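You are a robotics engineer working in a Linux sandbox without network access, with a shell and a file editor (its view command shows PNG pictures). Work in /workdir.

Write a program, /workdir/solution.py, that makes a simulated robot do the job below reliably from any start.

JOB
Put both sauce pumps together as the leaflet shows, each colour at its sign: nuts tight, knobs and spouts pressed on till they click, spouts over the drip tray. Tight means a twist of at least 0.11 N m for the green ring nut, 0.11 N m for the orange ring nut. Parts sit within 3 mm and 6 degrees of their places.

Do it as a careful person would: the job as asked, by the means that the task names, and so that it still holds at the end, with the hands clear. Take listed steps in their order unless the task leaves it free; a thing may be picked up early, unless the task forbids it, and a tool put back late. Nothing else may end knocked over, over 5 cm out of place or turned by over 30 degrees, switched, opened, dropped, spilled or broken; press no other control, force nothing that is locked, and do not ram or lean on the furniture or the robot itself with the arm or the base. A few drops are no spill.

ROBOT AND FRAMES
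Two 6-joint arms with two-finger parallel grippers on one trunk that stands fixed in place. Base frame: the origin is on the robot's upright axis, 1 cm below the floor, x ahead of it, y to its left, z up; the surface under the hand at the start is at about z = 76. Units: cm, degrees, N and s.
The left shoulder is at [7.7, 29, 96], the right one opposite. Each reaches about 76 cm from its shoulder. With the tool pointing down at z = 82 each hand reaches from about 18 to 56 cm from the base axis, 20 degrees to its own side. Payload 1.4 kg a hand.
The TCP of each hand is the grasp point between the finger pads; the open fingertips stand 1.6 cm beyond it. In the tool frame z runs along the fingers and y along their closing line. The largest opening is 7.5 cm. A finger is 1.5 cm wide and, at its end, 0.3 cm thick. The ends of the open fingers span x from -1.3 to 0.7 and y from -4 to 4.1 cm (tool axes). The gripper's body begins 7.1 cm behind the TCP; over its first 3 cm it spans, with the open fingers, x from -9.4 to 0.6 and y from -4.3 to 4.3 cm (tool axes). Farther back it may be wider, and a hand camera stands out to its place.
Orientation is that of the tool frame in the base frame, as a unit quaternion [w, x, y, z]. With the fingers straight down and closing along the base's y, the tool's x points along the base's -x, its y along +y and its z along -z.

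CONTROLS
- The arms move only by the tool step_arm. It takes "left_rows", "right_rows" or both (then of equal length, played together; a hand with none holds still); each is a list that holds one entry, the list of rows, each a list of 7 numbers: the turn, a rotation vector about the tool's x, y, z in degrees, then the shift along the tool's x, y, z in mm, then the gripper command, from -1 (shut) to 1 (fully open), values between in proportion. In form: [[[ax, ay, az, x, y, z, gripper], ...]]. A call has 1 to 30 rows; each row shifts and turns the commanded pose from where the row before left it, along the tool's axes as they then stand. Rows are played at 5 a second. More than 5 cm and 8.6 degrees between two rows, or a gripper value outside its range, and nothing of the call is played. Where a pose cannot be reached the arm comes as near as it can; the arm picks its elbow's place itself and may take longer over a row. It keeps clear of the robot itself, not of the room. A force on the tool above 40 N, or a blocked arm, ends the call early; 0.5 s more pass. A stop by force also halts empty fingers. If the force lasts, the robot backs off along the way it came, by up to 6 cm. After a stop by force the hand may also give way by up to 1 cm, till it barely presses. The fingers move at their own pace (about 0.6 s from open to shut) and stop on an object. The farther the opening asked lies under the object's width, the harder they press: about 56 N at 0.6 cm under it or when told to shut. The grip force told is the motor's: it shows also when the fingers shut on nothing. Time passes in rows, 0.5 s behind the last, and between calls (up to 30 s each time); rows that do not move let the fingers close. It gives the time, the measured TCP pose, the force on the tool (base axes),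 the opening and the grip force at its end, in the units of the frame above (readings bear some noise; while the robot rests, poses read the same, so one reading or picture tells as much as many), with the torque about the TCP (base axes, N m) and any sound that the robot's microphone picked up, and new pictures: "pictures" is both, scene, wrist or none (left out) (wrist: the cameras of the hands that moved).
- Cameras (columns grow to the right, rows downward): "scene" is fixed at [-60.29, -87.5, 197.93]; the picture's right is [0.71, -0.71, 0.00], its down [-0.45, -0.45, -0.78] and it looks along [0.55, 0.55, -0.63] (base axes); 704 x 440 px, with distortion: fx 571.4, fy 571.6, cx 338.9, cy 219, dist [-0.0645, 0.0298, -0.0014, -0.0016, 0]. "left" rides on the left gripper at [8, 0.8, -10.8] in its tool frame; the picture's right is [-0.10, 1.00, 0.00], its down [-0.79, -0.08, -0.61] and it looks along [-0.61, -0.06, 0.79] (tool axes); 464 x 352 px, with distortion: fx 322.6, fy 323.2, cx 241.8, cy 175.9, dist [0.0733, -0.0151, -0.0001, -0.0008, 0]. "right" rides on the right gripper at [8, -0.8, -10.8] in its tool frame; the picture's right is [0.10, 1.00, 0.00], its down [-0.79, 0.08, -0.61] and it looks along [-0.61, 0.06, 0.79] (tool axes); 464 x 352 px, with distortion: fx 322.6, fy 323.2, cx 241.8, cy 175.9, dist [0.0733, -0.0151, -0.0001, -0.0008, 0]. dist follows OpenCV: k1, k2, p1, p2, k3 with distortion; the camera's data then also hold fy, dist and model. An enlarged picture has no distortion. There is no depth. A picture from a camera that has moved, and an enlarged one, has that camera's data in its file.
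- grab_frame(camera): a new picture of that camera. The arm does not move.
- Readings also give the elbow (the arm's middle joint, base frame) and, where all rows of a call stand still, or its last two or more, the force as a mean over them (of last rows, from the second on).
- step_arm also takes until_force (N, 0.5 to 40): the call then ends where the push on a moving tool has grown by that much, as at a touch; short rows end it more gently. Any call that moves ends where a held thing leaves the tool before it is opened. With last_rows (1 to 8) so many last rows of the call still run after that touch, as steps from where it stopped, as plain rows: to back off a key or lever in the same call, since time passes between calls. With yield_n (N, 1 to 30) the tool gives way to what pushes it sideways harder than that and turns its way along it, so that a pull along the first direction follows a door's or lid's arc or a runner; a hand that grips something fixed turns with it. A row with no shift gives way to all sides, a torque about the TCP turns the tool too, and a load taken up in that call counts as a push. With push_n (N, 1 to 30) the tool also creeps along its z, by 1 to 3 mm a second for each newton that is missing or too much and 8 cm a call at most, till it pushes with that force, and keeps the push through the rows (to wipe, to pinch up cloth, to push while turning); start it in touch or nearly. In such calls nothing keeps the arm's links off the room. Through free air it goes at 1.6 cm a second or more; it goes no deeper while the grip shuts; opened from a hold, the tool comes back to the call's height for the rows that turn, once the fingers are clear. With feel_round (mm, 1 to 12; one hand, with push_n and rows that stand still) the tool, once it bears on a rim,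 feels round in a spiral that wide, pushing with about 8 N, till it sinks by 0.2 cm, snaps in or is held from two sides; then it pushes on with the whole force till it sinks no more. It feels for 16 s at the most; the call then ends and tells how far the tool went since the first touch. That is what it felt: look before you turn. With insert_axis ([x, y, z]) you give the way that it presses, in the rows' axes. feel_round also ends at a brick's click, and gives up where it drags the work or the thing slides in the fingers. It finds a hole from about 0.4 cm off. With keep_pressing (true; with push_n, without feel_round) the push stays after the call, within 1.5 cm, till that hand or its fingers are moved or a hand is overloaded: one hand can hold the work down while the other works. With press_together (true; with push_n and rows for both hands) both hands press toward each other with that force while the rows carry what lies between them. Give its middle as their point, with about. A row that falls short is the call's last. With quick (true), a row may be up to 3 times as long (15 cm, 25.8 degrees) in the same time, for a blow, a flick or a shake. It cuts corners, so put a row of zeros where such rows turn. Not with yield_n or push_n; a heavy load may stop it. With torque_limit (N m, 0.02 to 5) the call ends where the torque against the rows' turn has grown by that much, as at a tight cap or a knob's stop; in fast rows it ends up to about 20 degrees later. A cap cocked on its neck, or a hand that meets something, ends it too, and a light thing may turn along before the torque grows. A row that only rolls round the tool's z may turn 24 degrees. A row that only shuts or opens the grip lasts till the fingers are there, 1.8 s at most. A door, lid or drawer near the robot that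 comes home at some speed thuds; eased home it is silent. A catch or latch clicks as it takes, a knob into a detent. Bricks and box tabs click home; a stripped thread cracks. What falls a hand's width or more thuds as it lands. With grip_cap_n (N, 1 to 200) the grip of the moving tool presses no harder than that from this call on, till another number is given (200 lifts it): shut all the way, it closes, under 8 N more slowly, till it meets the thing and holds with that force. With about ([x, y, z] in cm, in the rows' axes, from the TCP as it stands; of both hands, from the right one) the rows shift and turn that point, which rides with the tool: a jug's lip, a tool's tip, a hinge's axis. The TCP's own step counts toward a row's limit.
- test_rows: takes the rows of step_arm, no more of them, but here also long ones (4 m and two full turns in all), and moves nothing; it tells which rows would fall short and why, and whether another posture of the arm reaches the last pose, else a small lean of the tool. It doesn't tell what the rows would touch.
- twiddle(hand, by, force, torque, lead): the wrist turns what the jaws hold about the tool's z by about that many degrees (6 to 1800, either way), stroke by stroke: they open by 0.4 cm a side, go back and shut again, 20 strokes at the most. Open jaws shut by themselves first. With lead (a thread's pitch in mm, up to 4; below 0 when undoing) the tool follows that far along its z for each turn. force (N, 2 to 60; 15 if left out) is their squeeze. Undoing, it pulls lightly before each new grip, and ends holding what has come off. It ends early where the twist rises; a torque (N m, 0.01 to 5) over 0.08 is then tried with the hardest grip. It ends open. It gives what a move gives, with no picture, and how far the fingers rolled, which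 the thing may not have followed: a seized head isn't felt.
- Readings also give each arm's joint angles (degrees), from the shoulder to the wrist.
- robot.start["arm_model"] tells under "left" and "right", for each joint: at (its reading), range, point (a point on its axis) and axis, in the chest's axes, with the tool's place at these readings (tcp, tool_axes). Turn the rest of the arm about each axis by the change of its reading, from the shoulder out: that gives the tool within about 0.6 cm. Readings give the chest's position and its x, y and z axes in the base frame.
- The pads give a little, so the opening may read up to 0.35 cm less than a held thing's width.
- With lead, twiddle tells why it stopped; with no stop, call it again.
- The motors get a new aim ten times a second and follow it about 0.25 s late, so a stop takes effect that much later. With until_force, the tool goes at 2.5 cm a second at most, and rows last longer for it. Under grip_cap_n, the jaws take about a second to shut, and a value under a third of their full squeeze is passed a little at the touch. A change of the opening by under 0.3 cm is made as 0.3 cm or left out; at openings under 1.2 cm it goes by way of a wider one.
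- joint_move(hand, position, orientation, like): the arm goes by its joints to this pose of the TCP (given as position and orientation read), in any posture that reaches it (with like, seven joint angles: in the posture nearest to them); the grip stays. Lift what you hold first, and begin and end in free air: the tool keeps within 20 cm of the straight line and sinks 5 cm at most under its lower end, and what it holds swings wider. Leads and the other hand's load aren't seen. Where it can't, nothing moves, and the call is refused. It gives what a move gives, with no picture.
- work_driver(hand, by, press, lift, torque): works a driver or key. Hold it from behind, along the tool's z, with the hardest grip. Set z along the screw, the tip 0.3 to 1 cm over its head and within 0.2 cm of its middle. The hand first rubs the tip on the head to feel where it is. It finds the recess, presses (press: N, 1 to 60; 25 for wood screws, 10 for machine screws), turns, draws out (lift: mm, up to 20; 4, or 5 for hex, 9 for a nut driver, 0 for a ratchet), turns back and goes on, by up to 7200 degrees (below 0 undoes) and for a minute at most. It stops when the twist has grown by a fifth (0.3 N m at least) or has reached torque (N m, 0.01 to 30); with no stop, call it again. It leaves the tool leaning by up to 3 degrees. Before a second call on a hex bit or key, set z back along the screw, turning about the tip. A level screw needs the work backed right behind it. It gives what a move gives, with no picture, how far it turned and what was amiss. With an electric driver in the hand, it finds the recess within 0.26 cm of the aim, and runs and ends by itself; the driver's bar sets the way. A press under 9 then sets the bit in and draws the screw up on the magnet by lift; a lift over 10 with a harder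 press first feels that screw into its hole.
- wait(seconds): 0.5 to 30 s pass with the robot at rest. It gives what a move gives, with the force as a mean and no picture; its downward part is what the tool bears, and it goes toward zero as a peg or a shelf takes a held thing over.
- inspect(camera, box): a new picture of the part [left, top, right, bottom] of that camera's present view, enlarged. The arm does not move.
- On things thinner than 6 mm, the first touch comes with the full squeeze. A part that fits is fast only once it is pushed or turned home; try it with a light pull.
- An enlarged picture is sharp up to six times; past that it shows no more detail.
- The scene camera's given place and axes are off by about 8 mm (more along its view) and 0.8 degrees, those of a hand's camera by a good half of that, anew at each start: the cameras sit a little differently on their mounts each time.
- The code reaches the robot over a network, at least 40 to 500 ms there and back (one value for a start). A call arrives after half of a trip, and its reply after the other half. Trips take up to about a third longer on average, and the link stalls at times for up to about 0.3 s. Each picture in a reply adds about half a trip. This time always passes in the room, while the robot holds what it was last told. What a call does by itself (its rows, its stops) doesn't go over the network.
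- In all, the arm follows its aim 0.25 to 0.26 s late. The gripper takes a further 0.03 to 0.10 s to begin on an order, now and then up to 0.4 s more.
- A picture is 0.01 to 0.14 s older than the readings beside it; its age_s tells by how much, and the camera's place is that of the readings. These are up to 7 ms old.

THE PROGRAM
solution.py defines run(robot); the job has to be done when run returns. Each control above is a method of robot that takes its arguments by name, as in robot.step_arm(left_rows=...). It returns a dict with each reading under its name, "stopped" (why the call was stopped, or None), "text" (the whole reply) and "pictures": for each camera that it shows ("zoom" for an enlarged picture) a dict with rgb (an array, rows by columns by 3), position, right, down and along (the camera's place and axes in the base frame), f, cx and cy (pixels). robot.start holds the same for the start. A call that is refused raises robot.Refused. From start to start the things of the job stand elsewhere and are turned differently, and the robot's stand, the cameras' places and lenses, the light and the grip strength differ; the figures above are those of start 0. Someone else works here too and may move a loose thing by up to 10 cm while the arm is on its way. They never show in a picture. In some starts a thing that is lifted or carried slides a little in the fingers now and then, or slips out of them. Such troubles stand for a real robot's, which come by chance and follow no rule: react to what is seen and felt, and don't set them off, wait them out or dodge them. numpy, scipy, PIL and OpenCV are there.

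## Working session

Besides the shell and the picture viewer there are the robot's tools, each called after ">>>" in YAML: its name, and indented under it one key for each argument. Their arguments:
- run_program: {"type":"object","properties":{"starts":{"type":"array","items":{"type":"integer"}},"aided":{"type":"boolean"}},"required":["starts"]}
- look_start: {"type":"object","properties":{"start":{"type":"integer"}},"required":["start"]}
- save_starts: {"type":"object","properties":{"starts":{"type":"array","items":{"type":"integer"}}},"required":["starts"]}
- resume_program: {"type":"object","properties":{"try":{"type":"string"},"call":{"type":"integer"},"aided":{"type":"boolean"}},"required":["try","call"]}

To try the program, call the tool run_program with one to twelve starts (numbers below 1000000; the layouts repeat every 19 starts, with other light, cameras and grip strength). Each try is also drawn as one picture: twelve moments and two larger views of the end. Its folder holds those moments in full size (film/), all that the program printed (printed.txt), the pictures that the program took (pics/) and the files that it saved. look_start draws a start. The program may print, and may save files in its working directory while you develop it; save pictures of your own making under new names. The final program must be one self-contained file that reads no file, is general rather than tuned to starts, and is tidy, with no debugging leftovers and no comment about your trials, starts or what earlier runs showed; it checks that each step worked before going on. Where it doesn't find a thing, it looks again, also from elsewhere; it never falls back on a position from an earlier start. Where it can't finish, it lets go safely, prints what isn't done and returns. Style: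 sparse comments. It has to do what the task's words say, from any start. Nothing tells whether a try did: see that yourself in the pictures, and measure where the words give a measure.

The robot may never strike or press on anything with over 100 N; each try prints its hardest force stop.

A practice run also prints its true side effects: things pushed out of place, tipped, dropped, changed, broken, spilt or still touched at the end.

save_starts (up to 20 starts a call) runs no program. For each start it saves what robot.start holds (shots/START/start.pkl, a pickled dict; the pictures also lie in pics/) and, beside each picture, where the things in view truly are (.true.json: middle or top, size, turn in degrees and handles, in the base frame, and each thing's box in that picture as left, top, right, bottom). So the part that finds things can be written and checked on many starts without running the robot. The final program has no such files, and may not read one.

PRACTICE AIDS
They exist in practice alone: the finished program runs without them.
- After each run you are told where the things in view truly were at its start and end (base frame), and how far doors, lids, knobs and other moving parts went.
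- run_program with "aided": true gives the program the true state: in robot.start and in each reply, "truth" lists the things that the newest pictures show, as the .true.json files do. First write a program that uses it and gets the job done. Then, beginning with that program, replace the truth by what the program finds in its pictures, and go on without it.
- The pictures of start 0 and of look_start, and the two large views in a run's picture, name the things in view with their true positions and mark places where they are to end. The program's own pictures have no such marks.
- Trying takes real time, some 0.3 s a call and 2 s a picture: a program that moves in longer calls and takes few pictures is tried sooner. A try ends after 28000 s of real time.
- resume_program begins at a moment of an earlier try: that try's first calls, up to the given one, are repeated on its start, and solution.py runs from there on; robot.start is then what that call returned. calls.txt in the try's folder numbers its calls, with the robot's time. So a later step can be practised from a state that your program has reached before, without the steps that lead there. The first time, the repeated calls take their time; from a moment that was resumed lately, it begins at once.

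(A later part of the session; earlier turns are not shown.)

```bash
cd /workdir && cat src/e_world.py
```

```text
# ---------------------------------------------------------------- where things are

Fit = collections.namedtuple("Fit", "change P support outlines")


class Frame:
    """A pose relative to its parent; its error takes six entries of the world's state."""

    def __init__(self, world, name, parent, T, sigma, shape=None):
        self.world, self.name, self.shape, self.at = world, name, shape, world.reserve()
        self.lost = False
        world.frames.append(self)
        self.put(parent, T, sigma)

    def put(self, parent, T, sigma):
        self.parent, self.T = parent, T
        self.world.fade(self.at, 0, sigma)

    def loosen(self, sigma):
        self.world.fade(self.at, 1, sigma)

    def pose(self):
        return self.parent.pose() @ self.T if self.parent else self.T

    def known(self):
        return not self.lost and (not self.parent or self.parent.known())

    def rests_on(self, other):
        return self is other or bool(self.parent) and self.parent.rests_on(other)

    def locate(self, change, known):
        """The pose after a change of the state, and how it moves with the state."""
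        if self not in known:
            T = nudged(self.T, change[self.at])
            base, H = self.parent.locate(change, known) if self.parent else (np.eye(4), np.zeros((6, len(change))))
            H = adjoint(inv(T)) @ H
            H[:, self.at] += np.eye(6)
            known[self] = base @ T, H
        return known[self]

    def correct(self, change):
        self.T = nudged(self.T, change[self.at])


class Tool(Frame):
    """The true hand: the joints as read, plus a lasting bias and a drift that changes with posture."""

    def __init__(self, world, name, kinematics, q):
        super().__init__(world, name, None, None, np.radians([2.0] * 6), hand_shape())
        self.kinematics, self.q, self.q_seen = kinematics, q, np.zeros(6)
        self.bias, self.drift, self.drift_at = np.zeros(6), np.zeros(6), world.reserve()

    def pose(self):
        return self.kinematics.tool(self.q + self.bias + self.drift)

    def joints(self, T):
        return self.kinematics.joints(T) - self.bias - self.drift

    def locate(self, change, known):
        if self not in known:
            q = self.q + self.bias + self.drift + change[self.at] + change[self.drift_at]
            T, H = self.kinematics.tool(q), np.zeros((6, len(change)))
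            H[:, self.at] = H[:, self.drift_at] = self.kinematics.jacobian(q, T)
            known[self] = T, H
        return known[self]

    def correct(self, change):
        self.bias, self.drift = self.bias + change[self.at], self.drift + change[self.drift_at]

    def wander(self):
        travel = norm(self.q - self.q_seen)
        if travel > 0.001:
            keep = np.exp(-travel - 0.02)
            self.world.fade(self.drift_at, keep, np.radians([0.3] * 6) * np.sqrt(1 - keep ** 2))
            self.drift, self.q_seen = keep * self.drift, self.q


class Outline:
    """The edges of one thing as they should appear in a picture."""

    def __init__(self, thing, picture, known, chosen=None):
        (C, H_camera), (T, H_thing) = picture.camera.locate(None, known), thing.locate(None, known)
        M = inv(C) @ T
        self.thing, self.H = thing, H_thing - adjoint(inv(M)) @ H_camera
        points, along, real = thing.shape.edges(inv(M)[:3, 3])
        if chosen is None:
            pixel = picture.project(apply(M, points))
            chosen = np.flatnonzero(real & picture.holds(pixel))
            cell = pixel[chosen] // 3 @ [1, 500] + 250000 * thing.shape.samples[chosen, 9]
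            chosen = chosen[np.unique(cell, return_index=True)[1]]
        points, along = points[chosen], along[chosen] @ M[:3, :3].T
        seen = apply(M, points)
        flat, scale = seen[:, :2] / seen[:, 2:], picture.f / seen[:, 2]
        self.chosen, self.pixel, self.range = chosen, picture.project(seen), norm(seen)
        self.normal = unit(along[:, :2] - flat * along[:, 2:])[:, ::-1] * [1, -1]
        push = np.c_[self.normal, -(self.normal * flat).sum(1)] * scale[:, None] @ M[:3, :3]
        self.J = np.c_[push, np.cross(points, push)]
        curve, slack, self.shade = thing.shape.samples[chosen, 9:].T
        self.floor = np.hypot(0.6, slack * scale)
        self.curves = np.unique(curve)[:, None] == curve

    def match(self, picture, materials, P, looseness):
        spread = np.sqrt(np.abs((self.J @ (self.H @ P @ self.H.T) * self.J).sum(1)))
        self.spread = np.minimum(spread, np.minimum(20, 0.8 * picture.f / self.range))
        sigma = np.hypot(self.floor, looseness * self.spread)
        materials[1, self.shade < 0] = ANY
        self.offsets, self.quality = picture.crossings(self.pixel, self.normal, sigma, materials, self.shade)

    def weigh(self, change, looseness):
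        """What the matched edges tell of the thing's pose before the camera, as information."""
        sigma = np.hypot(self.floor, looseness * self.spread)
        miss = self.offsets - (self.J @ (self.H @ change))[:, None]
        likely = self.quality * np.exp(-(miss / sigma[:, None]) ** 2 / 3)
        total = likely.sum(1) + 1e-9
        trust = total / (total + 0.1)
        self.support = trust.sum() / (len(trust) + 4)
        weight = trust / sigma ** 2 * np.clip(5 * self.support - 0.8, 1e-6, 1)
        rows = np.c_[self.J, (likely * miss).sum(1) / total]
        # the points of one curve share most of their error
        shared = self.curves @ (weight[:, None] * rows)
        firmness = self.curves @ weight + 2 * self.curves.sum(1) / (self.curves @ sigma ** 2)
        A = rows.T @ (weight[:, None] * rows) - shared.T @ (shared / firmness[:, None])
        A = np.linalg.solve(np.eye(6) + A[:6, :6] * play(0.008, 0.008, 0.08, 0.08) ** 2, A[:6])
        return self.H.T @ A[:, :6] @ self.H, self.H.T @ A[:, 6]


class World:
    """A Kalman filter over the poses of all things and the errors of both arms and cameras."""

    def __init__(self):
        self.frames, self.P = [], np.zeros((0, 0))
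        self.table = Frame(self, "table", None, shift(z=75.5), play(z=1.5))

    def reserve(self):
        self.P = np.pad(self.P, (0, 6))
        return slice(len(self.P) - 6, len(self.P))

    def fade(self, at, keep, sigma):
        self.P[at] *= keep
        self.P[:, at] *= keep
        self.P[at, at] += np.diag(sigma ** 2)

    def things(self):
        return [frame for frame in self.frames if frame.shape and frame.known()]

    def locate(self, change=None):
        known = {}
        for frame in self.frames:
            frame.locate(np.zeros(len(self.P)) if change is None else change, known)
        return known

    def cast(self, known, things, eye, rays, owners=-1):
        """Depth, material and index of the first of things that each ray meets."""
        depth, material, index = np.full(len(rays), np.inf), np.full(len(rays), ANY), np.full(len(rays), -1)
        for i, thing in enumerate(things):
            T = known[thing][0]
            local = apply(inv(T), eye), rays @ T[:3, :3], np.full(len(rays), thing.shape.fringe) * (owners != i)
            for solid in thing.shape.solids:
                reach = solid.depth(*local)
                nearer = reach < depth
                depth[nearer], material[nearer], index[nearer] = reach[nearer], solid.material, i
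        return depth, material, index

    def outlines(self, picture, known, things):
        """Each thing's unhidden edges, with the materials to either side of them."""
        C = known[picture.camera][0]
        drafts = [Outline(thing, picture, known) for thing in things]
        owner = np.concatenate([np.full(len(o.pixel), i) for i, o in enumerate(drafts)])
        far = np.concatenate([o.range for o in drafts])
        pixels = np.vstack([o.pixel + k * o.normal for k in (0, -2.5, 2.5) for o in drafts])
        hits = self.cast(known, things, C[:3, 3], picture.rays(pixels) @ C[:3, :3].T, np.tile(owner, 3))
        depth, material, index = (a.reshape(3, -1) for a in hits)
        shown = (depth[0] > far - 0.15) & ((index == owner) | (depth > far - 1)).all(0)
        for i, draft in enumerate(drafts):
            keep = shown[owner == i]
            if keep.sum() > 5:
                yield Outline(draft.thing, picture, known, draft.chosen[keep]), material[1:, shown & (owner == i)]

    def fit(self, picture, skip=(), change=None):
        """Moves the state until the edges lie on those of the picture, matching ever more narrowly."""
        change = np.zeros(len(self.P)) if change is None else change
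        for step in range(12):
            looseness = 0.68 ** step
            if step % 4 == 0:
                matched_at, outlines = change, []
                for outline, materials in self.outlines(picture, self.locate(change), self.things()):
                    if outline.thing not in skip:
                        outline.match(picture, materials, self.P, looseness)
                        outlines.append(outline)
            A, b = np.zeros_like(self.P), np.zeros(len(self.P))
            for outline in outlines:
                more = outline.weigh(change - matched_at, looseness)
                A, b = A + more[0], b + more[1]
            P = np.linalg.solve(np.eye(len(A)) + self.P @ A, self.P)
            change = P @ (b + A @ change)
        return Fit(change, (P + P.T) / 2, {o.thing: o.support for o in outlines}, outlines)

    def accept(self, fit):
        self.P = fit.P
        for frame in self.frames:
            frame.correct(fit.change)

    def floor(self, xy, things):
        """The height of what a thing would stand on at each place."""
        eye = np.r_[xy.mean(0), 1e4]
        rays = unit(np.c_[xy, np.full(len(xy), self.table.T[2, 3])] - eye)
        return np.maximum(eye[2] + rays[:, 2] * self.cast(self.locate(), things, eye, rays)[0], self.table.T[2, 3])

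    def sightings(self, picture, thing, places, turns, step, count):
        """The poses, of those given, at which a thing and its load best explain the picture."""
        known, things = self.locate(), self.things()
        group = [other for other in things if other.rests_on(thing)]
        C, T = known[picture.camera][0], known[thing][0]
        ray = C[:3, :3] @ picture.rays(picture.size[None] * [0.5, 0.4])[0]
        distance = (np.median(places[:, 2]) - C[2, 3]) / ray[2]
        middle = C[:3, 3] + distance * ray

        width, height = picture.size // 4
        coarse = picture.rays(4.0 * np.mgrid[:width, :height].T.reshape(-1, 2) + 1.5) @ C[:3, :3].T
        depth = self.cast(known, [other for other in things if other not in group], C[:3, 3], coarse)[0]
        covered = np.isfinite(depth) & (C[2, 3] + coarse[:, 2] * depth > places[:, 2].max() + 0.5)
        maps = picture.evidence(max(1.0, 0.6 * step * picture.f / distance))
        maps[:, cv2.resize(np.uint8(covered).reshape(height, width), tuple(picture.size)) > 0] = 0.1
        maps[:, [0, -1]] = maps[:, :, [0, -1]] = 0.1

        scores, random = [], np.random.default_rng(0)
        for R in turns:
            trial = {**known, **{f: (pose(middle) @ R @ inv(T) @ known[f][0], known[f][1]) for f in group}}
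            points, layers = [], []
            for outline, materials in self.outlines(picture, trial, group):
                some = random.permutation(len(outline.pixel))[:max(25, 100 // len(group))]
                pixel, normal, far = outline.pixel[some], outline.normal[some], outline.range[some, None]
                points += [picture.rays(pixel + k * normal) * far for k in (0, -3, 3)]
                direction = np.round(np.arctan2(normal[:, 1], normal[:, 0]) * 8 / np.pi).astype(int) % 8
                layers += [len(CHROMA) + direction, *materials[:, some]]
            points, layers = np.vstack(points), np.concatenate(layers)
            moved = np.float32(points[layers != ANY]) + np.float32((places - middle) @ C[:3, :3])[:, None]
            u, v = np.clip(picture.project(moved) + 0.5, 0, picture.size - 1).astype(int).T
            scores.append(maps[layers[layers != ANY, None], v, u].mean(0))
        scores = np.array(scores)
        for _ in range(count):
            i, j = np.unravel_index(scores.argmax(), scores.shape)
            yield pose(places[j]) @ turns[i]
            alike = [norm(log_rot(R[:3, :3].T @ turns[i][:3, :3])) < 0.6 for R in turns]
            scores[np.outer(alike, norm(places - places[j]) < 0.5 + step)] = -1

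    def guess(self, picture, thing, T):
        """The likeliest change of the state that makes a thing appear at T."""
        H = Outline(thing, picture, self.locate()).H
        noise = np.diag(play(0.2, 0.2, 10, 0.5) ** 2)
        return self.P @ H.T @ np.linalg.solve(H @ self.P @ H.T + noise, between(thing.pose(), T))
```

```bash
cd /workdir && cat src/f_arm.py src/g_parts.py
```

```text
# ---------------------------------------------------------------- moving an arm

FULL_OPENING = 7.5
PAD = shift(z=1.0)
STIFFNESS = np.array([80, 80, 80, 17, 17, 17])
RUN_UP = np.radians([0.5, 0.7, 0.7, 0.7, 0.8, 0.8])


class Trouble(Exception):
    pass


def raised(T, height):
    return shift(z=height) @ T


def line(A, B, step=3.0):
    d = between(A, B)
    n = int(max(norm(d[:3]) / step, np.degrees(norm(d[3:])) / (2 * step))) + 1
    return [nudged(A, d * i / n) for i in range(1, n + 1)]


class Arm:
    """Drives the true hand along a path, leading each joint by as much as its friction holds it back."""

    def __init__(self, robot, world, hand):
        self.robot, self.world, self.hand, self.side = robot, world, hand, SIDE[hand]
        self.kinematics = Kinematics(robot.start, hand)
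        self.command = self.pose_in(robot.start)
        self.tool = Tool(world, hand + " hand", self.kinematics, self.kinematics.joints(self.command))
        lens = robot.start["pictures"][hand]
        axes = Rotation.from_matrix(np.transpose([lens["right"], lens["down"], lens["along"]])).as_matrix()
        mount = inv(self.command) @ pose(lens["position"], axes)
        self.camera = Frame(world, hand + " camera", self.tool, mount, play(0.4, 0.4, 0.6, 0.6))
        self.view = Picture(lens, self.camera)
        self.fingers = {way: Frame(world, hand + " finger", self.tool, shift(), play(0.02, 0.02, 1.5, 1.5), finger_shape(way))
                        for way in (1, -1)}
        self.width, self.opening = 0.0, FULL_OPENING
        self.friction, self.way = np.radians([0.35, 1.1, 1.0, 0.8, 0.6, 0.45]), np.ones(6)
        self.extreme, self.aim = self.tool.q, self.tool.q
        self.read(robot.start)

    def pose_in(self, reply):
        quaternion = np.roll(reply[self.hand + "_orientation"], -1)
        return pose(reply[self.hand + "_position"], Rotation.from_quat(quaternion).as_matrix())

    def read(self, reply):
        self.reply, self.tool.q = reply, self.kinematics.joints(self.pose_in(reply))
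        self.force, self.torque = np.array(reply[self.hand + "_wrist_force"]), np.array(reply[self.hand + "_wrist_torque"])
        width = reply[self.hand + "_gripper_width"]
        for way, finger in self.fingers.items():
            finger.T = shift(y=way * (width - self.width) / 2) @ finger.T
        self.width = width

    def send(self, commands, **options):
        rows = []
        for command in commands:
            for T in line(self.command, command, 4.2):
                d, self.command = between(self.command, T), T
                rows.append(np.r_[np.degrees(d[3:]), 10 * d[:3], 2 * self.opening / FULL_OPENING - 1].tolist())
        for i in range(0, len(rows), 30):
            self.read(self.robot.step_arm(**{self.hand + "_rows": [rows[i:i + 30]]}, **options))
            if self.reply["stopped"]:
                self.command, self.aim = self.pose_in(self.reply), self.tool.q
                raise Trouble(self.reply["stopped"])

    def run(self, joints, free=True, strain=0.0):
        """In free air, where the joints come to rest also tells where the command truly is."""
        before, commands = self.tool.q, []
        for q, extra in zip(joints, np.broadcast_to(strain, (len(joints), 6))):
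            self.way = np.where((self.extreme - q) * self.way > np.radians(0.1), -self.way, self.way)
            self.extreme, self.aim = np.where((q - self.extreme) * self.way > 0, q, self.extreme), q
            commands.append(self.kinematics.tool(q + self.way * self.friction + extra))
        self.send(commands)
        if free:
            error = self.tool.q - self.aim
            sliding = ((self.tool.q - np.vstack([before, joints])) * self.way).max(0) > np.radians(0.25)
            error = (sliding | (error * self.way < 0)) * (error - 0.5 * np.clip(error, -0.002, 0.002))
            self.command = self.kinematics.tool(self.aim + self.way * self.friction + error)

    def follow(self, path, free=True):
        self.run([self.tool.joints(T) for T in path], free)

    def goal(self):
        return self.kinematics.tool(self.aim + self.tool.bias + self.tool.drift)

    def move(self, T, step=3.0, free=True):
        self.follow(line(self.goal(), T, step), free)

    def gauge_friction(self):
        middle, lags = self.aim, []
        for way in (1, -1):
            swing = way * np.radians([2.5, 3, -3, 3, 3, 3])
            self.run([middle - swing] * 2 + list(np.linspace(middle - swing, middle, 10)), free=False)
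            lags.append((self.kinematics.joints(self.command) - self.tool.q) * self.way)
        self.friction = np.clip(np.mean(lags, 0), 0.002, 0.06)
        self.command = self.kinematics.tool(self.tool.q + self.way * self.friction)

    def settle(self, T, tolerance, point=(0, 0, 1)):
        """Comes down to T with every joint already sliding the way it must go on down."""
        q, above = self.tool.joints(T), self.tool.joints(raised(T, 1.2))
        start = above - np.where(self.tool.joints(raised(T, -1)) - q > -1e-4, RUN_UP, -RUN_UP)
        for attempt in range(7):
            self.run([above, start] + list(np.linspace(start, q, 9)))
            error = apply(self.tool.pose(), point) - apply(T, point)
            if norm(error * [1, 1, 0.3]) < tolerance * (1 + 0.15 * attempt):
                return

    def grip(self, opening, force=None):
        self.opening = min(opening, FULL_OPENING)
        self.send([self.command] * (6 if force else 2), **({"grip_cap_n": force} if force else {}))

    def strain(self, T, point, force, twist=0.0):
        """How far the joints must be led past T to push down at a point and twist about the vertical."""
        J = self.kinematics.jacobian(self.kinematics.joints(T), pose(point))
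        return np.array([0, 0, -force / 100, 0, 0, twist]) @ J / STIFFNESS

    def margin(self, T):
        return self.kinematics.margin(self.tool.joints(T))

    def obstacles(self, ignore=()):
        things = [thing for thing in self.world.things() if not thing.rests_on(self.tool) and thing not in ignore]
        return np.vstack([apply(thing.pose(), thing.shape.cloud) for thing in things])

    def room(self, T, cloud, opening=None, load=True):
        """The gap between the hand at T, with what it holds, and anything else."""
        bodies = [(T, self.tool.shape, 0.7)]
        bodies += [(T @ shift(y=way * (opening or self.width) / 2), f.shape, 0) for way, f in self.fingers.items()]
        bodies += [(T @ part.T, part.shape, 0) for part in self.world.things() if load and isinstance(part, Part) and part.parent is self.tool]
        cloud, gap = cloud[norm(cloud - apply(T, (-2, 0, -6))) < 22], 3.0
        for B, shape, spare in bodies:
            local = apply(inv(B), cloud)
            for solid in shape.solids:
                near = local[norm(local - solid.centre) < solid.radius + 4]
                height = apply(B, solid.points)[:, 2].min() - self.world.table.T[2, 3]
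                gap = min(gap, solid.distance(near).min(initial=height) - spare)
        return gap

    def travel(self, T):
        """Goes up, across and down, no higher than is needed to pass everything."""
        here, cloud = self.goal(), self.obstacles()
        for gap, level in itertools.product((2.0, 1.0, 0.4), min(here[2, 3], T[2, 3]) + np.arange(0, 36, 1.5)):
            A, B = (raised(P, max(0, level - P[2, 3])) for P in (here, T))
            if all(self.margin(P) > -2 and self.room(P, cloud) > gap for P in [B, A] + line(A, B, 2)):
                break
        else:
            raise Trouble(f"no clear way for the {self.hand} hand")
        self.follow(line(here, A, 2) + [A] + line(A, B) + [B])
        if B[2, 3] > T[2, 3] + 0.1:
            self.move(T, 1.5)

    def viewpoint(self, target, distance, yaw, lean):
        """A free and reachable pose, as near these angles as may be, with the target well in view."""
        cloud, ray = self.obstacles(), self.view.rays(self.view.centre[None] * [1, 0.42])[0]
        offers = itertools.product(range(-60, 61, 10), range(-30, 41, 10), (0, 4, 8, 14))
        for swing, tip, farther in sorted(offers, key=lambda offer: norm(np.multiply(offer, [1, 1, 3]))):
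            T = tool_pose(target, yaw + swing, lean + tip) @ pose(-apply(self.camera.T, ray * (distance + farther)))
            if self.margin(T) > 3 and T[0, 3] > 20 and self.room(T, cloud) > 2.5:
                return T
        raise Trouble(f"no place for the {self.hand} hand to look from")

    def heading(self, point):
        x, y = point[:2] - self.kinematics.shoulder[:2]
        return np.degrees(np.arctan2(y, x))

    def picture(self, points=None, border=1.5):
        """A picture from this hand's camera, enlarged round the points if any are given."""
        size = self.view.size
        low, span = np.zeros(2), size
        if points is not None:
            seen = apply(inv(self.camera.pose()), points)
            pixels = np.clip(self.view.project(seen), 0, size)
            span = np.ptp(pixels, axis=0) + 2 * border * self.view.f / seen[:, 2].mean()
            span = size * np.clip((span / size).max(), 0.2, 1)
            low = np.clip((pixels.min(0) + pixels.max(0) - span) / 2, 0, size - span)
        reply = self.robot.inspect(camera=self.hand, box=np.r_[low, low + span].astype(int).tolist())
        for tool in self.world.frames:
            if isinstance(tool, Tool):
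                tool.wander()
        return Picture(reply["pictures"]["zoom"], self.camera)


# ---------------------------------------------------------------- the parts

@dataclasses.dataclass
class Kind:
    name: str
    shape: object
    spot: tuple            # its usual place on the left tray
    pad: tuple             # where the finger pads take it
    width: float
    period: int            # degrees after which it looks the same; 0 if round
    mouth: tuple           # the part, and the point of it, that it meets first
    seat: tuple            # the part, and the point of it, where its foot ends up
    release: float = 0.0   # height above the seat at which it is let go
    accuracy: float = 0.05
    squeeze: float = 30.0


KINDS = [
    Kind("jar", jar_shape, (12, -4.8), (-2.5, 0, 6.6), 5.6, 180, ("pocket", 0, 4.6), ("pocket", 0, 0.85), accuracy=0.08),
    Kind("lid", lid_shape, (12, 5.7), (-0.8, 0, 1.5), 5.8, 360, ("jar", 0, 8.5), ("jar", 0, 7.78)),
    Kind("barrel", barrel_shape, (0, -6.8), (0, 0, 9.4), 3.0, 90, ("lid", HOLE_X, 1.5), ("lid", HOLE_X, -6.4)),
    Kind("ball", ball_shape, (-9, -7.3), (0, 0, 1.15), 1.6, 0, ("barrel", 0, 9.7), ("barrel", 0, 0.6), 9.1, 0.15, 15),
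    Kind("spring", spring_shape, (-9, -1.8), (0, 0, 3.3), 2.2, 0, ("barrel", 0, 9.7), ("barrel", 0, 2.2), 5.4, squeeze=15),
    Kind("piston", piston_shape, (0, 0), (0, 0, 6.6), 1.0, 0, ("barrel", 0, 9.7), ("barrel", 0, 6.2)),
    Kind("nut", nut_shape, (-9, 9.7), (0, 0, 1.25), 3.95, 0, ("piston", 0, 8.5), ("barrel", 0, 8.4), accuracy=0.07),
    Kind("collar", collar_shape, (-9, 3.7), (0, 0, 1.25), 2.2, 0, ("piston", 0, 8.5), ("nut", 0, 1.7), accuracy=0.07),
    Kind("knob", knob_shape, (-3.5, 5.2), (0, 0, 1.3), 3.4, 0, ("piston", 0, 8.5), ("piston", 0, 7.3), squeeze=55),
    Kind("spout", spout_shape, (2.5, 10.4), (0, 0, 4.4), 1.16, 360, ("lid", SOCKET_X, 2.8), ("lid", SOCKET_X, 1.5), squeeze=55),
]


class Part(Frame):
    def __init__(self, pump, kind):
        spot = shift(kind.spot[0], pump.arm.side * kind.spot[1])
        super().__init__(pump.arm.world, f"{pump.name} {kind.name}", pump.tray, spot, play(0.15, 0.02, 0.3, 1.5),
                         kind.shape(pump.colour))
        self.pump, self.kind, self.arm = pump, kind, pump.arm
        self.height = self.shape.cloud[:, 2].max()

    def points(self):
        return apply(self.pose(), self.shape.cloud)

    def base(self):
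        return self.pump.parts[self.kind.seat[0]]

    def seat(self):
        return self.base().pose() @ shift(self.kind.seat[1], 0, self.kind.seat[2])

    def mouth(self):
        name, x, z = self.kind.mouth
        return apply(self.pump.parts[name].pose(), (x, 0, z))


class Pump:
    def __init__(self, name, colour, arm, layout, station):
        self.name, self.colour, self.arm = name, colour, arm
        place = shift(-1, 22.5 * arm.side, 0.5)
        self.tray = Frame(arm.world, name + " tray", layout, place, play(2.5, 0.02, 0.05, 4), tray_shape(arm.side))
        self.tray.lost = True
        self.parts = {kind.name: Part(self, kind) for kind in KINDS}
        self.parts["pocket"] = Frame(arm.world, name + " pocket", station, shift(POCKET_X, POCKET_Y * arm.side), play())
```

```bash
cd /workdir && cat src/h_scene.py dev/hooks.py dev/x_survey.py dev/draw.py dev/replay.py see.py dev/lib.py
```

```text
# ---------------------------------------------------------------- finding things

def disc(centre, radius, step):
    offsets = np.mgrid[-radius:radius:step, -radius:radius:step].reshape(2, -1).T
    return centre[:2] + offsets[norm(offsets) < radius]


class Scene:
    def __init__(self, robot):
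        self.world = World()
        self.arms = [Arm(robot, self.world, hand) for hand in SIDE]
        layout = Frame(self.world, "layout", self.world.table, shift(45), play(10, 0, 0, 7))
        self.station = Frame(self.world, "station", layout, shift(), play(), station_shape())
        self.stand = Frame(self.world, "leaflet stand", layout, shift(), play(), stand_shape())
        self.station.lost = True
        self.pumps = [Pump("green", GREEN, self.arms[0], layout, self.station),
                      Pump("orange", ORANGE, self.arms[1], layout, self.station)]
        self.parts = [pump.parts[kind.name] for kind in KINDS for pump in self.pumps]

    def other(self, arm):
        return self.arms[arm is self.arms[0]]

    def fit(self, arm, picture, group=None, change=None):
        others = [thing for thing in self.world.things() if not thing.rests_on(arm.tool)]
        skip = [thing for thing in others if group and not thing.rests_on(group)]
        return self.world.fit(picture, skip + list(self.other(arm).fingers.values()), change)

    def look(self, arm, points=None, border=1.5, group=None):
        fit = self.fit(arm, arm.picture(points, border), group)
        self.world.accept(fit)
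        return fit.support

    def spot(self, arm, thing, radius):
        """Looks for a tray or the station when the camera's own place is still in doubt."""
        picture, T, was_lost = arm.picture(), thing.pose(), thing.lost
        thing.lost = False
        xy = disc(T[:3, 3], radius, radius / 24)
        turns = [turn(Z, yaw_of(T) + angle) for angle in np.linspace(-0.7, 0.7, 7) * radius]
        guesses = self.world.sightings(picture, thing, np.c_[xy, np.full(len(xy), T[2, 3])], turns, radius / 24, 4)
        fits = [self.fit(arm, picture, thing, self.world.guess(picture, thing, guess)) for guess in guesses]
        scores = [fit_score(fit, thing) for fit in fits]
        if max(scores) < 0.45:
            thing.lost = was_lost
            return False
        self.world.accept(fits[np.argmax(scores)])
        return True

    def survey(self):
        for arm in self.arms:
            arm.move(tool_pose((27, arm.side * 25, 104), 0, 12))
        for pump in self.pumps:
            arm, tray = pump.arm, pump.tray
            for y, lean in ((25, 12), (33, 22), (17, 22), (25, 32)):
                arm.move(tool_pose((27, arm.side * y, 104), 0, lean))
                if self.spot(arm, tray, 20):
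                    break
            else:
                raise Trouble(f"the {tray.name} was not found")
            arm.gauge_friction()
            for x, swing, lean in ((0, 0, 0), (-4, 35, 10), (8, 0, 20), (-4, -30, 5)):
                target = apply(tray.pose(), (x, 0, 2))
                arm.travel(arm.viewpoint(target, 32, arm.heading(target) + arm.side * swing, lean))
                self.look(arm, group=tray)
            for swing, lean in ((0, 10), (25, 20), (-25, 0)):
                target = apply(self.station.pose(), (-3, 0, 2))
                arm.travel(arm.viewpoint(target, 32, arm.heading(target) + swing, lean))
                if self.spot(arm, self.station, 8):
                    break
            else:
                raise Trouble("the station was not found")
            self.stand_by(arm)
            self.look(arm)

    def stand_by(self, arm):
        """Takes a hand out of the other's way, to where it sees the other's pump from the side."""
        target = apply(self.station.pose(), (3, -arm.side * POCKET_Y, 12))
        arm.travel(arm.viewpoint(target, 36, yaw_of(self.station.pose()) - 60 * arm.side, 40))
        if arm.opening < FULL_OPENING:
            arm.grip(FULL_OPENING)


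def fit_score(fit, thing):
    group = [o for o in fit.outlines if o.thing.rests_on(thing)]
    return sum(o.support * len(o.pixel) for o in group) / (sum(len(o.pixel) for o in group) + 20)


# ================================================================ DEV HOOKS
import pickle,time,os,sys,traceback
from PIL import Image
np.set_printoptions(precision=2,suppress=True,linewidth=200)
class DEV: calls=0; scene=None; n=0; truth=None; t0=time.time(); last=None
class Spy:
    def __init__(s,r): s._r=r; s.start=r.start; s.Refused=r.Refused
    def __getattr__(s,name):
        f=getattr(s._r,name)
        def g(**k):
            r=f(**k); DEV.calls+=1
            if r.get('truth'): DEV.truth=r['truth']
            if 'time_s' in r: DEV.last=r
            ex=[l for l in r['text'].split('\n') if l and not l.startswith(('left_','right_','chest','time_s','left joints','right joints'))] if name!='inspect' else []
            ex=[l for l in ex if not ('rows' in l and 'played' in l and len(l)<40)]
            if ex or r.get('stopped'): print(f'   [{DEV.calls}] {name}:',r.get('stopped'),ex)
            return r
        return g
def dev_state(sc):
    w=sc.world; ix={f:i for i,f in enumerate(w.frames)}
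    simple=lambda o:{k:(v.copy() if isinstance(v,np.ndarray) else v) for k,v in o.__dict__.items() if isinstance(v,(np.ndarray,float,int,bool,np.floating,np.bool_))}
    return dict(P=w.P.astype(np.float64),frames=[(ix.get(f.parent),simple(f)) for f in w.frames],arms=[simple(a) for a in sc.arms],calls=DEV.calls)
def dev_restore(sc,st):
    w=sc.world; w.P=st['P'].copy()
    for f,(p,d) in zip(w.frames,st['frames']): f.parent=None if p is None else w.frames[p]; f.__dict__.update({k:v for k,v in d.items() if k!='height'})
    for a,d in zip(sc.arms,st['arms']): a.__dict__.update(d)
    DEV.calls=st['calls']
_pi=Picture.__init__
def _pinit(s,data,camera):
    _pi(s,data,camera); s.data={k:v for k,v in data.items() if k!='rgb'}; s.rgb=np.asarray(data['rgb']); s.call=DEV.calls; s.saved=False
Picture.__init__=_pinit
_fit=World.fit
def _wfit(s,picture,skip=(),change=None):
    if DEV.scene and not picture.saved:
        picture.saved=True; os.makedirs('looks',exist_ok=True); st=dev_state(DEV.scene); st['P']=st['P'].astype(np.float32) if 0 else st['P']
        pickle.dump(dict(state=st,data=picture.data,cam=s.frames.index(picture.camera),skip=[s.frames.index(f) for f in skip],rgb=cv2.imencode('.png',picture.rgb)[1],truth=DEV.truth),open(f'looks/{picture.call:04d}.pkl','wb'))
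    DEV.pic=picture
    return _fit(s,picture,skip,change)
World.fit=_wfit
def short(f): return ''.join(x[:1] if i==0 and ' ' in f.name else x[:4] for i,x in enumerate(f.name.split()))
_acc=World.accept
def _wacc(s,fit):
    _acc(s,fit); p=DEV.pic
    if DEV.scene:
        print(f'   look {p.call} {p.camera.name[0]} x{p.f/332:.1f}',' '.join(f'{short(k)}:{v*100:.0f}' for k,v in fit.support.items()))
        Image.fromarray(overlay(s,p,p.rgb,1,f'{p.call} {p.camera.name[0]}')).save(f'looks/{p.call:04d}.jpg',quality=88)
World.accept=_wacc
def pp(T): return f'{T[:3,3]} yaw {yaw_of(T):.1f} tilt {tilt_of(T):.1f}'
def dev_wrap(cls,name,fmt=None):
    f=getattr(cls,name)
    def g(s,*a,**k):
        r=f(s,*a,**k); print(f'  {name}[{DEV.calls}]',fmt(s,r,*a,**k) if fmt else ''); return r
    setattr(cls,name,g)
dev_wrap(Arm,'gauge_friction',lambda s,r:f'{np.degrees(s.friction)}')
dev_wrap(Arm,'settle',lambda s,r,T,tol,point=(0,0,1):f'err {apply(s.tool.pose(),point)-apply(T,point)} F {s.force}')
dev_wrap(Arm,'travel',lambda s,r,T:f'{s.hand} to {T[:3,3]} err {s.tool.pose()[:3,3]-T[:3,3]} q {np.degrees(s.tool.q).round()}')
def run(robot):
    pickle.dump(robot.start,open('start.pkl','wb'))
    try:
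        sc=DEV.scene=Scene(Spy(robot))
        sc.survey()
        print('station',pp(sc.station.pose()))
        for a in sc.arms: print(np.degrees(a.tool.bias))
        tr=robot.start['truth']; st=[t for t in tr if t['name']=='sauce station'][0]; S=pose([*st['centre'][:2],st['foot_top_z'][0]])@turn(Z,st['yaw']+90)
        print('true',pp(S))
        for t in tr:
            if 'ball' in t['name']:
                p=apply(sc.station.pose()@inv(S),t['centre']); arm=sc.arms[int(p[1]<sc.station.pose()[1,3])]
                for dist,lean in((30,10),(20,25)):
                    arm.travel(arm.viewpoint(p,dist,arm.heading(p),lean)); sc.look(arm); sc.look(arm,p[None],3)
                sc.stand_by(arm)
    except Exception: traceback.print_exc(file=sys.stdout)
    print('real',time.time()-DEV.t0); print(' '*3000)
def overlay(world,picture,rgb,S=1,text='',change=None):
    im=cv2.resize(np.asarray(rgb),None,fx=S,fy=S,interpolation=cv2.INTER_CUBIC)
    for o,m in world.outlines(picture,world.locate(change),world.things()):
        off,q=picture.crossings(o.pixel,o.normal,o.floor,m,o.shade)
        t=(q*np.exp(-(off/o.floor[:,None])**2/3)).sum(1)
        for p,k in zip((o.pixel+.5)*S-.5,t): cv2.circle(im,(int(p[0]*16),int(p[1]*16)),10,(0,255,255) if k>0.1 else (255,0,255),-1,cv2.LINE_AA,4)
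    cv2.putText(im,text,(3,im.shape[0]-6),0,0.45,(255,255,0),1,cv2.LINE_AA)
    return im
exec(open('/workdir/dev/lib.py').read()); exec(open('/workdir/dev/fake.py').read())
_h=open('/workdir/dev/hooks.py').read()
class DEV: calls=0
exec(_h[_h.index('def dev_state'):_h.index('_pi=Picture')]); exec(_h[_h.index('def short'):_h.index('_acc=')]); exec(_h[_h.index('def pp('):_h.index('def dev_wrap')])
_sc={}
def load(run,i):
    run='/workdir/runs/'+run.replace('s','_start')
    if run not in _sc:
        r=Fake(0); r.start=pickle.load(open(run+'/start.pkl','rb')); _sc.clear(); _sc[run]=(globals().get('Job') or Scene)(r)
    sc=_sc[run]; d=pickle.load(open(f'{run}/looks/{int(i):04d}.pkl','rb')); dev_restore(sc,d['state'])
    rgb=cv2.imdecode(d['rgb'],1); pic=Picture({**d['data'],'rgb':rgb},sc.world.frames[d['cam']]); pic.rgb=rgb; pic.skip=[sc.world.frames[k] for k in d['skip']]; pic.truth=d['truth']
    return sc,pic
def looks(run): return sorted(int(f[-8:-4]) for f in glob.glob('/workdir/runs/'+run.replace('s','_start')+'/looks/*.pkl'))
# python3 see.py COLS SCALE run:ids ...   (id with r suffix = raw picture)
import sys,pickle,cv2,numpy as np,glob
from PIL import Image
ims=[]
for a in sys.argv[3:]:
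    run,ids=a.split(':'); run=run.replace('s','_start')
    for i in ids.split(','):
        f=f'/workdir/runs/{run}/looks/{int(i.rstrip("r")):04d}'
        im=cv2.imdecode(pickle.load(open(f+'.pkl','rb'))['rgb'],1) if i.endswith('r') or not glob.glob(f+'.jpg') else np.array(Image.open(f+'.jpg'))
        im=cv2.resize(im,None,fx=float(sys.argv[2]),fy=float(sys.argv[2]),interpolation=cv2.INTER_AREA if float(sys.argv[2])<1 else cv2.INTER_CUBIC)
        cv2.putText(im,f'{run[4:]} {i}',(3,12),0,0.4,(255,255,0),1,cv2.LINE_AA); ims.append(im)
cols=int(sys.argv[1]); H,W=ims[0].shape[:2]; m=np.zeros((H*((len(ims)+cols-1)//cols),W*cols,3),np.uint8)
for k,i in enumerate(ims): m[k//cols*H:k//cols*H+H,k%cols*W:k%cols*W+W]=i
Image.fromarray(m).save('/tmp/m.png')
import pickle,sys,json,glob,time,os
from PIL import Image
for _f in sorted(glob.glob('/workdir/src/*.py')): exec(compile(open(_f).read(),_f,'exec'))
np.set_printoptions(precision=2,suppress=True,linewidth=200)
exec(open('/workdir/dev/draw.py').read())
def quatT(p,q): return pose(p,Rotation.from_quat([*q[1:],q[0]]).as_matrix())
def montage(ims,cols,out='/tmp/m.png'):
    H=max(i.shape[0] for i in ims);W=max(i.shape[1] for i in ims); m=np.zeros((H*((len(ims)+cols-1)//cols),W*cols,3),np.uint8)
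    for k,i in enumerate(ims): m[k//cols*H:k//cols*H+i.shape[0],k%cols*W:k%cols*W+i.shape[1]]=i
    Image.fromarray(m).save(out)
```

View /workdir/start0/pics/000_scene.png

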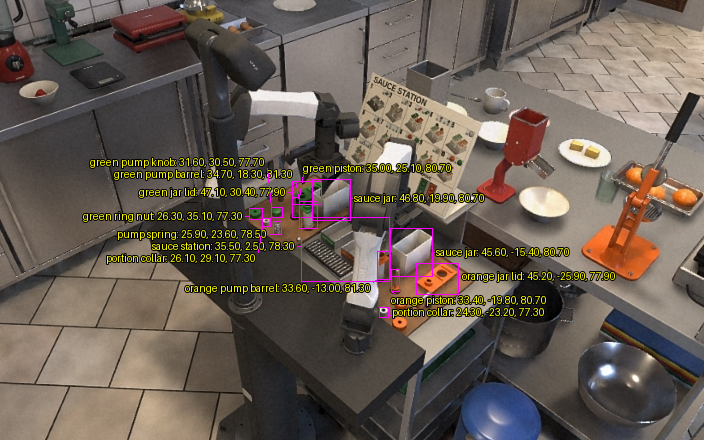

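```bash
cd /workdir && ls runs/007_start1 runs/007_start1/looks runs/006_start1 runs/006_start1/pics | head -120 && cat runs/007_start1/printed.txt | cut -c1-220 | head -70
```

```text
runs/006_start1:
calls.txt
film
film.png
log.pkl
pics
printed.txt
solution.py

runs/006_start1/pics:
000_left.json
000_left.png
000_right.json
000_right.png
000_scene.json
000_scene.png

runs/007_start1:
calls.txt
film
film.png
looks
pics
printed.txt
solution.py
start.pkl

runs/007_start1/looks:
0004.jpg
0004.pkl
0008.jpg
0008.pkl
0010.jpg
0010.pkl
0012.jpg
0012.pkl
0014.jpg
0014.pkl
0016.jpg
0016.pkl
0018.jpg
0018.pkl
0020.jpg
0020.pkl
0024.jpg
0024.pkl
0026.jpg
0026.pkl
0028.jpg
0028.pkl
0030.jpg
0030.pkl
0032.jpg
0032.pkl
0034.jpg
0034.pkl
0036.jpg
0036.pkl
0037.jpg
0037.pkl
0039.jpg
0039.pkl
0040.jpg
0040.pkl
0043.jpg
0043.pkl
0044.jpg
0044.pkl
0046.jpg
0046.pkl
0047.jpg
0047.pkl
   [1] step_arm: None ["left joints allow a turn about the tool's z of: [140.0, -110.0]"]
   [2] step_arm: None ["right joints allow a turn about the tool's z of: [110.0, -140.0]"]
   [3] step_arm: None ["left joints allow a turn about the tool's z of: [140.0, -110.0]"]
   look 4 l x1.0 lfing:81 lfing:75 gtray:74 gjar:75 glid:66 gbarr:62 gball:57 gspri:75 gpist:68 gnut:79 gcoll:72 gknob:76 gspou:52
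   [5] step_arm: None ["left joints allow a turn about the tool's z of: [140.0, -110.0]"]
   [6] step_arm: None ["left joints allow a turn about the tool's z of: [140.0, -110.0]"]
  gauge_friction[6] [0.25 0.58 0.61 0.85 0.48 0.23]
   [7] step_arm: None ["left joints allow a turn about the tool's z of: [120.0, -120.0]"]
  travel[7] left to [40.63 27.32 97.2 ] err [-0.03  0.06  0.21] q [ -4.  27. -16.  81.  -1.   0.]
   look 8 l x1.0 lfing:79 lfing:76 gtray:65 gjar:77 glid:67 gbarr:63 gpist:73 gknob:73 gspou:58
   [9] step_arm: None ["left joints allow a turn about the tool's z of: [170.0, -70.0]"]
  travel[9] left to [34.11 23.27 96.29] err [ 0.06  0.05 -0.17] q [-11.   5.  15.  66.   6. -41.]
   look 10 l x1.0 lfing:70 lfing:79 gtray:72 gjar:64 glid:66 gbarr:68 gspri:79 gpist:68 gnut:81 gcoll:74 gknob:75 gspou:49
   [11] step_arm: None ["left joints allow a turn about the tool's z of: [120.0, -120.0]"]
  travel[11] left to [42.3  26.95 94.58] err [ 0.11 -0.05  0.29] q [-5. 12. 10. 50.  0. -1.]
   look 12 l x1.0 lfing:80 lfing:73 gtray:83 gjar:70 glid:74 gbarr:66 gpist:69 gspou:40
   [13] step_arm: None ["left joints allow a turn about the tool's z of: [90.0, -160.0]"]
  travel[13] left to [36.2  29.6  96.47] err [-0.02  0.05 -0.05] q [-4. 12.  6. 71. -3. 31.]
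   look 14 l x1.0 lfing:80 lfing:71 gtray:69 gjar:73 glid:68 gbarr:66 gball:47 gspri:76 gpist:67 gcoll:65 gknob:65 gspou:50
   [15] step_arm: None ["left joints allow a turn about the tool's z of: [120.0, -120.0]"]
  travel[15] left to [35.89  7.94 95.46] err [-0.17  0.    0.09] q [-37.  22.  -6.  66.  -0.  -1.]
   look 16 l x1.0 lfing:73 lfing:79 stat:62
   [17] step_arm: None ["left joints allow a turn about the tool's z of: [70.0, -170.0]"]
  travel[17] left to [ 41.13  15.19 101.49] err [ 0.05 -0.04 -0.25] q [-15.   5.   7.  51. -29.  40.]
   look 18 l x1.0 lfing:75 lfing:82 stat:83
   [19] step_arm: None ["right joints allow a turn about the tool's z of: [110.0, -140.0]"]
   look 20 r x1.0 rfing:79 rfing:79 otray:73 ojar:63 olid:41 obarr:55 oball:67 ospri:66 opist:72 onut:54 ocoll:69 oknob:70 ospou:51
   [21] step_arm: None ["right joints allow a turn about the tool's z of: [110.0, -140.0]"]
   [22] step_arm: None ["right joints allow a turn about the tool's z of: [110.0, -140.0]"]
  gauge_friction[22] [0.24 0.66 0.61 0.56 0.63 0.17]
   [23] step_arm: None ["right joints allow a turn about the tool's z of: [120.0, -120.0]"]
  travel[23] right to [ 39.03 -21.15  96.48] err [0.   0.1  0.33] q [ 16.  25. -12.  76.   1.  -1.]
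   look 24 r x1.0 rfing:75 rfing:72 otray:69 ojar:73 olid:42 obarr:61 oball:42 opist:66 oknob:75 ospou:76
   [25] step_arm: None ["right joints allow a turn about the tool's z of: [80.0, -170.0]"]
  travel[25] right to [ 31.71 -18.42  95.88] err [-0.01  0.04 -0.34] q [23.  3. 17. 62. -5. 38.]
   look 26 r x1.0 rfing:75 rfing:78 otray:72 ojar:80 olid:49 obarr:60 oball:59 ospri:83 opist:74 onut:50 ocoll:61 oknob:66 ospou:49
   [27] step_arm: None ["right joints allow a turn about the tool's z of: [120.0, -120.0]"]
  travel[27] right to [ 40.9  -23.01  94.5 ] err [-0.07 -0.    0.04] q [11.  9. 12. 47.  2. -1.]
   look 28 r x1.0 rfing:67 rfing:80 otray:80 ojar:62 olid:51 obarr:61 opist:63
   [29] step_arm: None ["right joints allow a turn about the tool's z of: [160.0, -80.0]"]
  travel[29] right to [ 35.35 -22.83  96.09] err [ 0.02 -0.    0.15] q [ 17.  11.   6.  68.   3. -32.]
   look 30 r x1.0 rfing:42 rfing:77 otray:68 ojar:62 olid:43 obarr:66 oball:38 ospri:74 opist:70 ocoll:69 oknob:77 ospou:67
   [31] step_arm: None ["right joints allow a turn about the tool's z of: [120.0, -120.0]"]
  travel[31] right to [39.26 -1.64 95.18] err [-0.22 -0.09  0.15] q [ 41.  38. -32.  72.   1.  -2.]
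   look 32 r x1.0 rfing:72 rfing:75 stat:70
   [33] step_arm: None ["right joints allow a turn about the tool's z of: [140.0, -100.0]"]
  travel[33] right to [ 39.96  -8.13 101.86] err [ 0.09  0.26 -0.32] q [ 29.   5.   6.  40.  18. -21.]
   look 34 r x1.0 rfing:73 rfing:73 stat:76 gtray:70 gjar:64 glid:42 gbarr:65 gball:16 gspri:49 gpist:51 gnut:70 gcoll:62 gknob:75 gspou:67
station [45.73  2.54 74.72] yaw -4.9 tilt 0.0
[-1.15 -0.24 -0.27 -1.49 -0.05  1.53]
[-0.71  0.08  0.    1.25 -1.07 -0.24]
true [45.5  3.3 74.8] yaw -4.0 tilt 0.0
   [35] step_arm: None ["right joints allow a turn about the tool's z of: [120.0, -120.0]"]
  travel[35] right to [30.2  -1.74 92.21] err [ 0.01 -0.08  0.12] q [50. 23. -1. 57.  1. -1.]
   look 36 r x1.0 rfing:77 rfing:80 stat:68 gtray:68 gjar:62 gbarr:57 gpist:52 gknob:64 otray:69 obarr:44
   look 37 r x4.9 
   [38] step_arm: None ["right joints allow a turn about the tool's z of: [120.0, -120.0]"]
  travel[38] right to [31.71  0.72 83.31] err [-0.09  0.06  0.05] q [51. 23. 22. 18.  2. -0.]
   look 39 r x1.0 rfing:72 rfing:59 stat:60 gtray:65 gjar:47 glid:17 gbarr:74 gpist:55 gknob:50 gspou:45
   look 40 r x3.4 stat:10
   [41] step_arm: None ["right joints allow a turn about the tool's z of: [140.0, -100.0]"]
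  travel[41] right to [ 39.89  -8.06 101.84] err [-0.09 -0.15 -0.13] q [ 29.   4.   7.  40.  18. -20.]
   [42] step_arm: None ["right joints allow a turn about the tool's z of: [120.0, -120.0]"]
  travel[42] right to [ 32.96 -14.56  92.71] err [ 0.01 -0.1   0.13] q [31.  9. 15. 54.  1. -1.]
   look 43 r x1.0 rfing:68 rfing:81 stat:73 gtray:73 gjar:65 gball:14 gspri:56 gknob:76 gspou:44 otray:73 ojar:69 olid:40 obarr:57 oball:69 ospri:70 opist:63
   look 44 r x4.9 otray:74 oball:53
   [45] step_arm: None ["right joints allow a turn about the tool's z of: [120.0, -120.0]"]
  travel[45] right to [ 32.88 -14.31  86.65] err [ 0.03  0.06 -0.15] q [31.  2. 40. 21.  1. -0.]
   look 46 r x1.0 rfing:62 rfing:81 stat:75 gtray:57 gjar:40 gbarr:62 gpist:46 gknob:69 gspou:27 otray:72 ojar:78 olid:47 obarr:72 oball:63 ospri:83 opist:62 oknob:50
   look 47 r x4.0 otray:74 oball:42 ospri:61
```

```bash
cd /workdir && python3 see.py 3 1 007s1:4,10r,18,34,43r,46 && cat runs/007_start1/calls.txt | head -20
```

```text
1 1.7 s step_arm
2 3.1 s step_arm
3 3.8 s step_arm
4 3.9 s inspect
5 8.0 s step_arm
6 10.9 s step_arm
7 13.4 s step_arm
8 13.4 s inspect
9 16.2 s step_arm
10 16.3 s inspect
11 18.8 s step_arm
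12 18.9 s inspect
13 21.4 s step_arm
14 21.5 s inspect
15 24.5 s step_arm
16 24.6 s inspect
17 27.6 s step_arm
18 27.7 s inspect
19 28.6 s step_arm
20 28.7 s inspect
```

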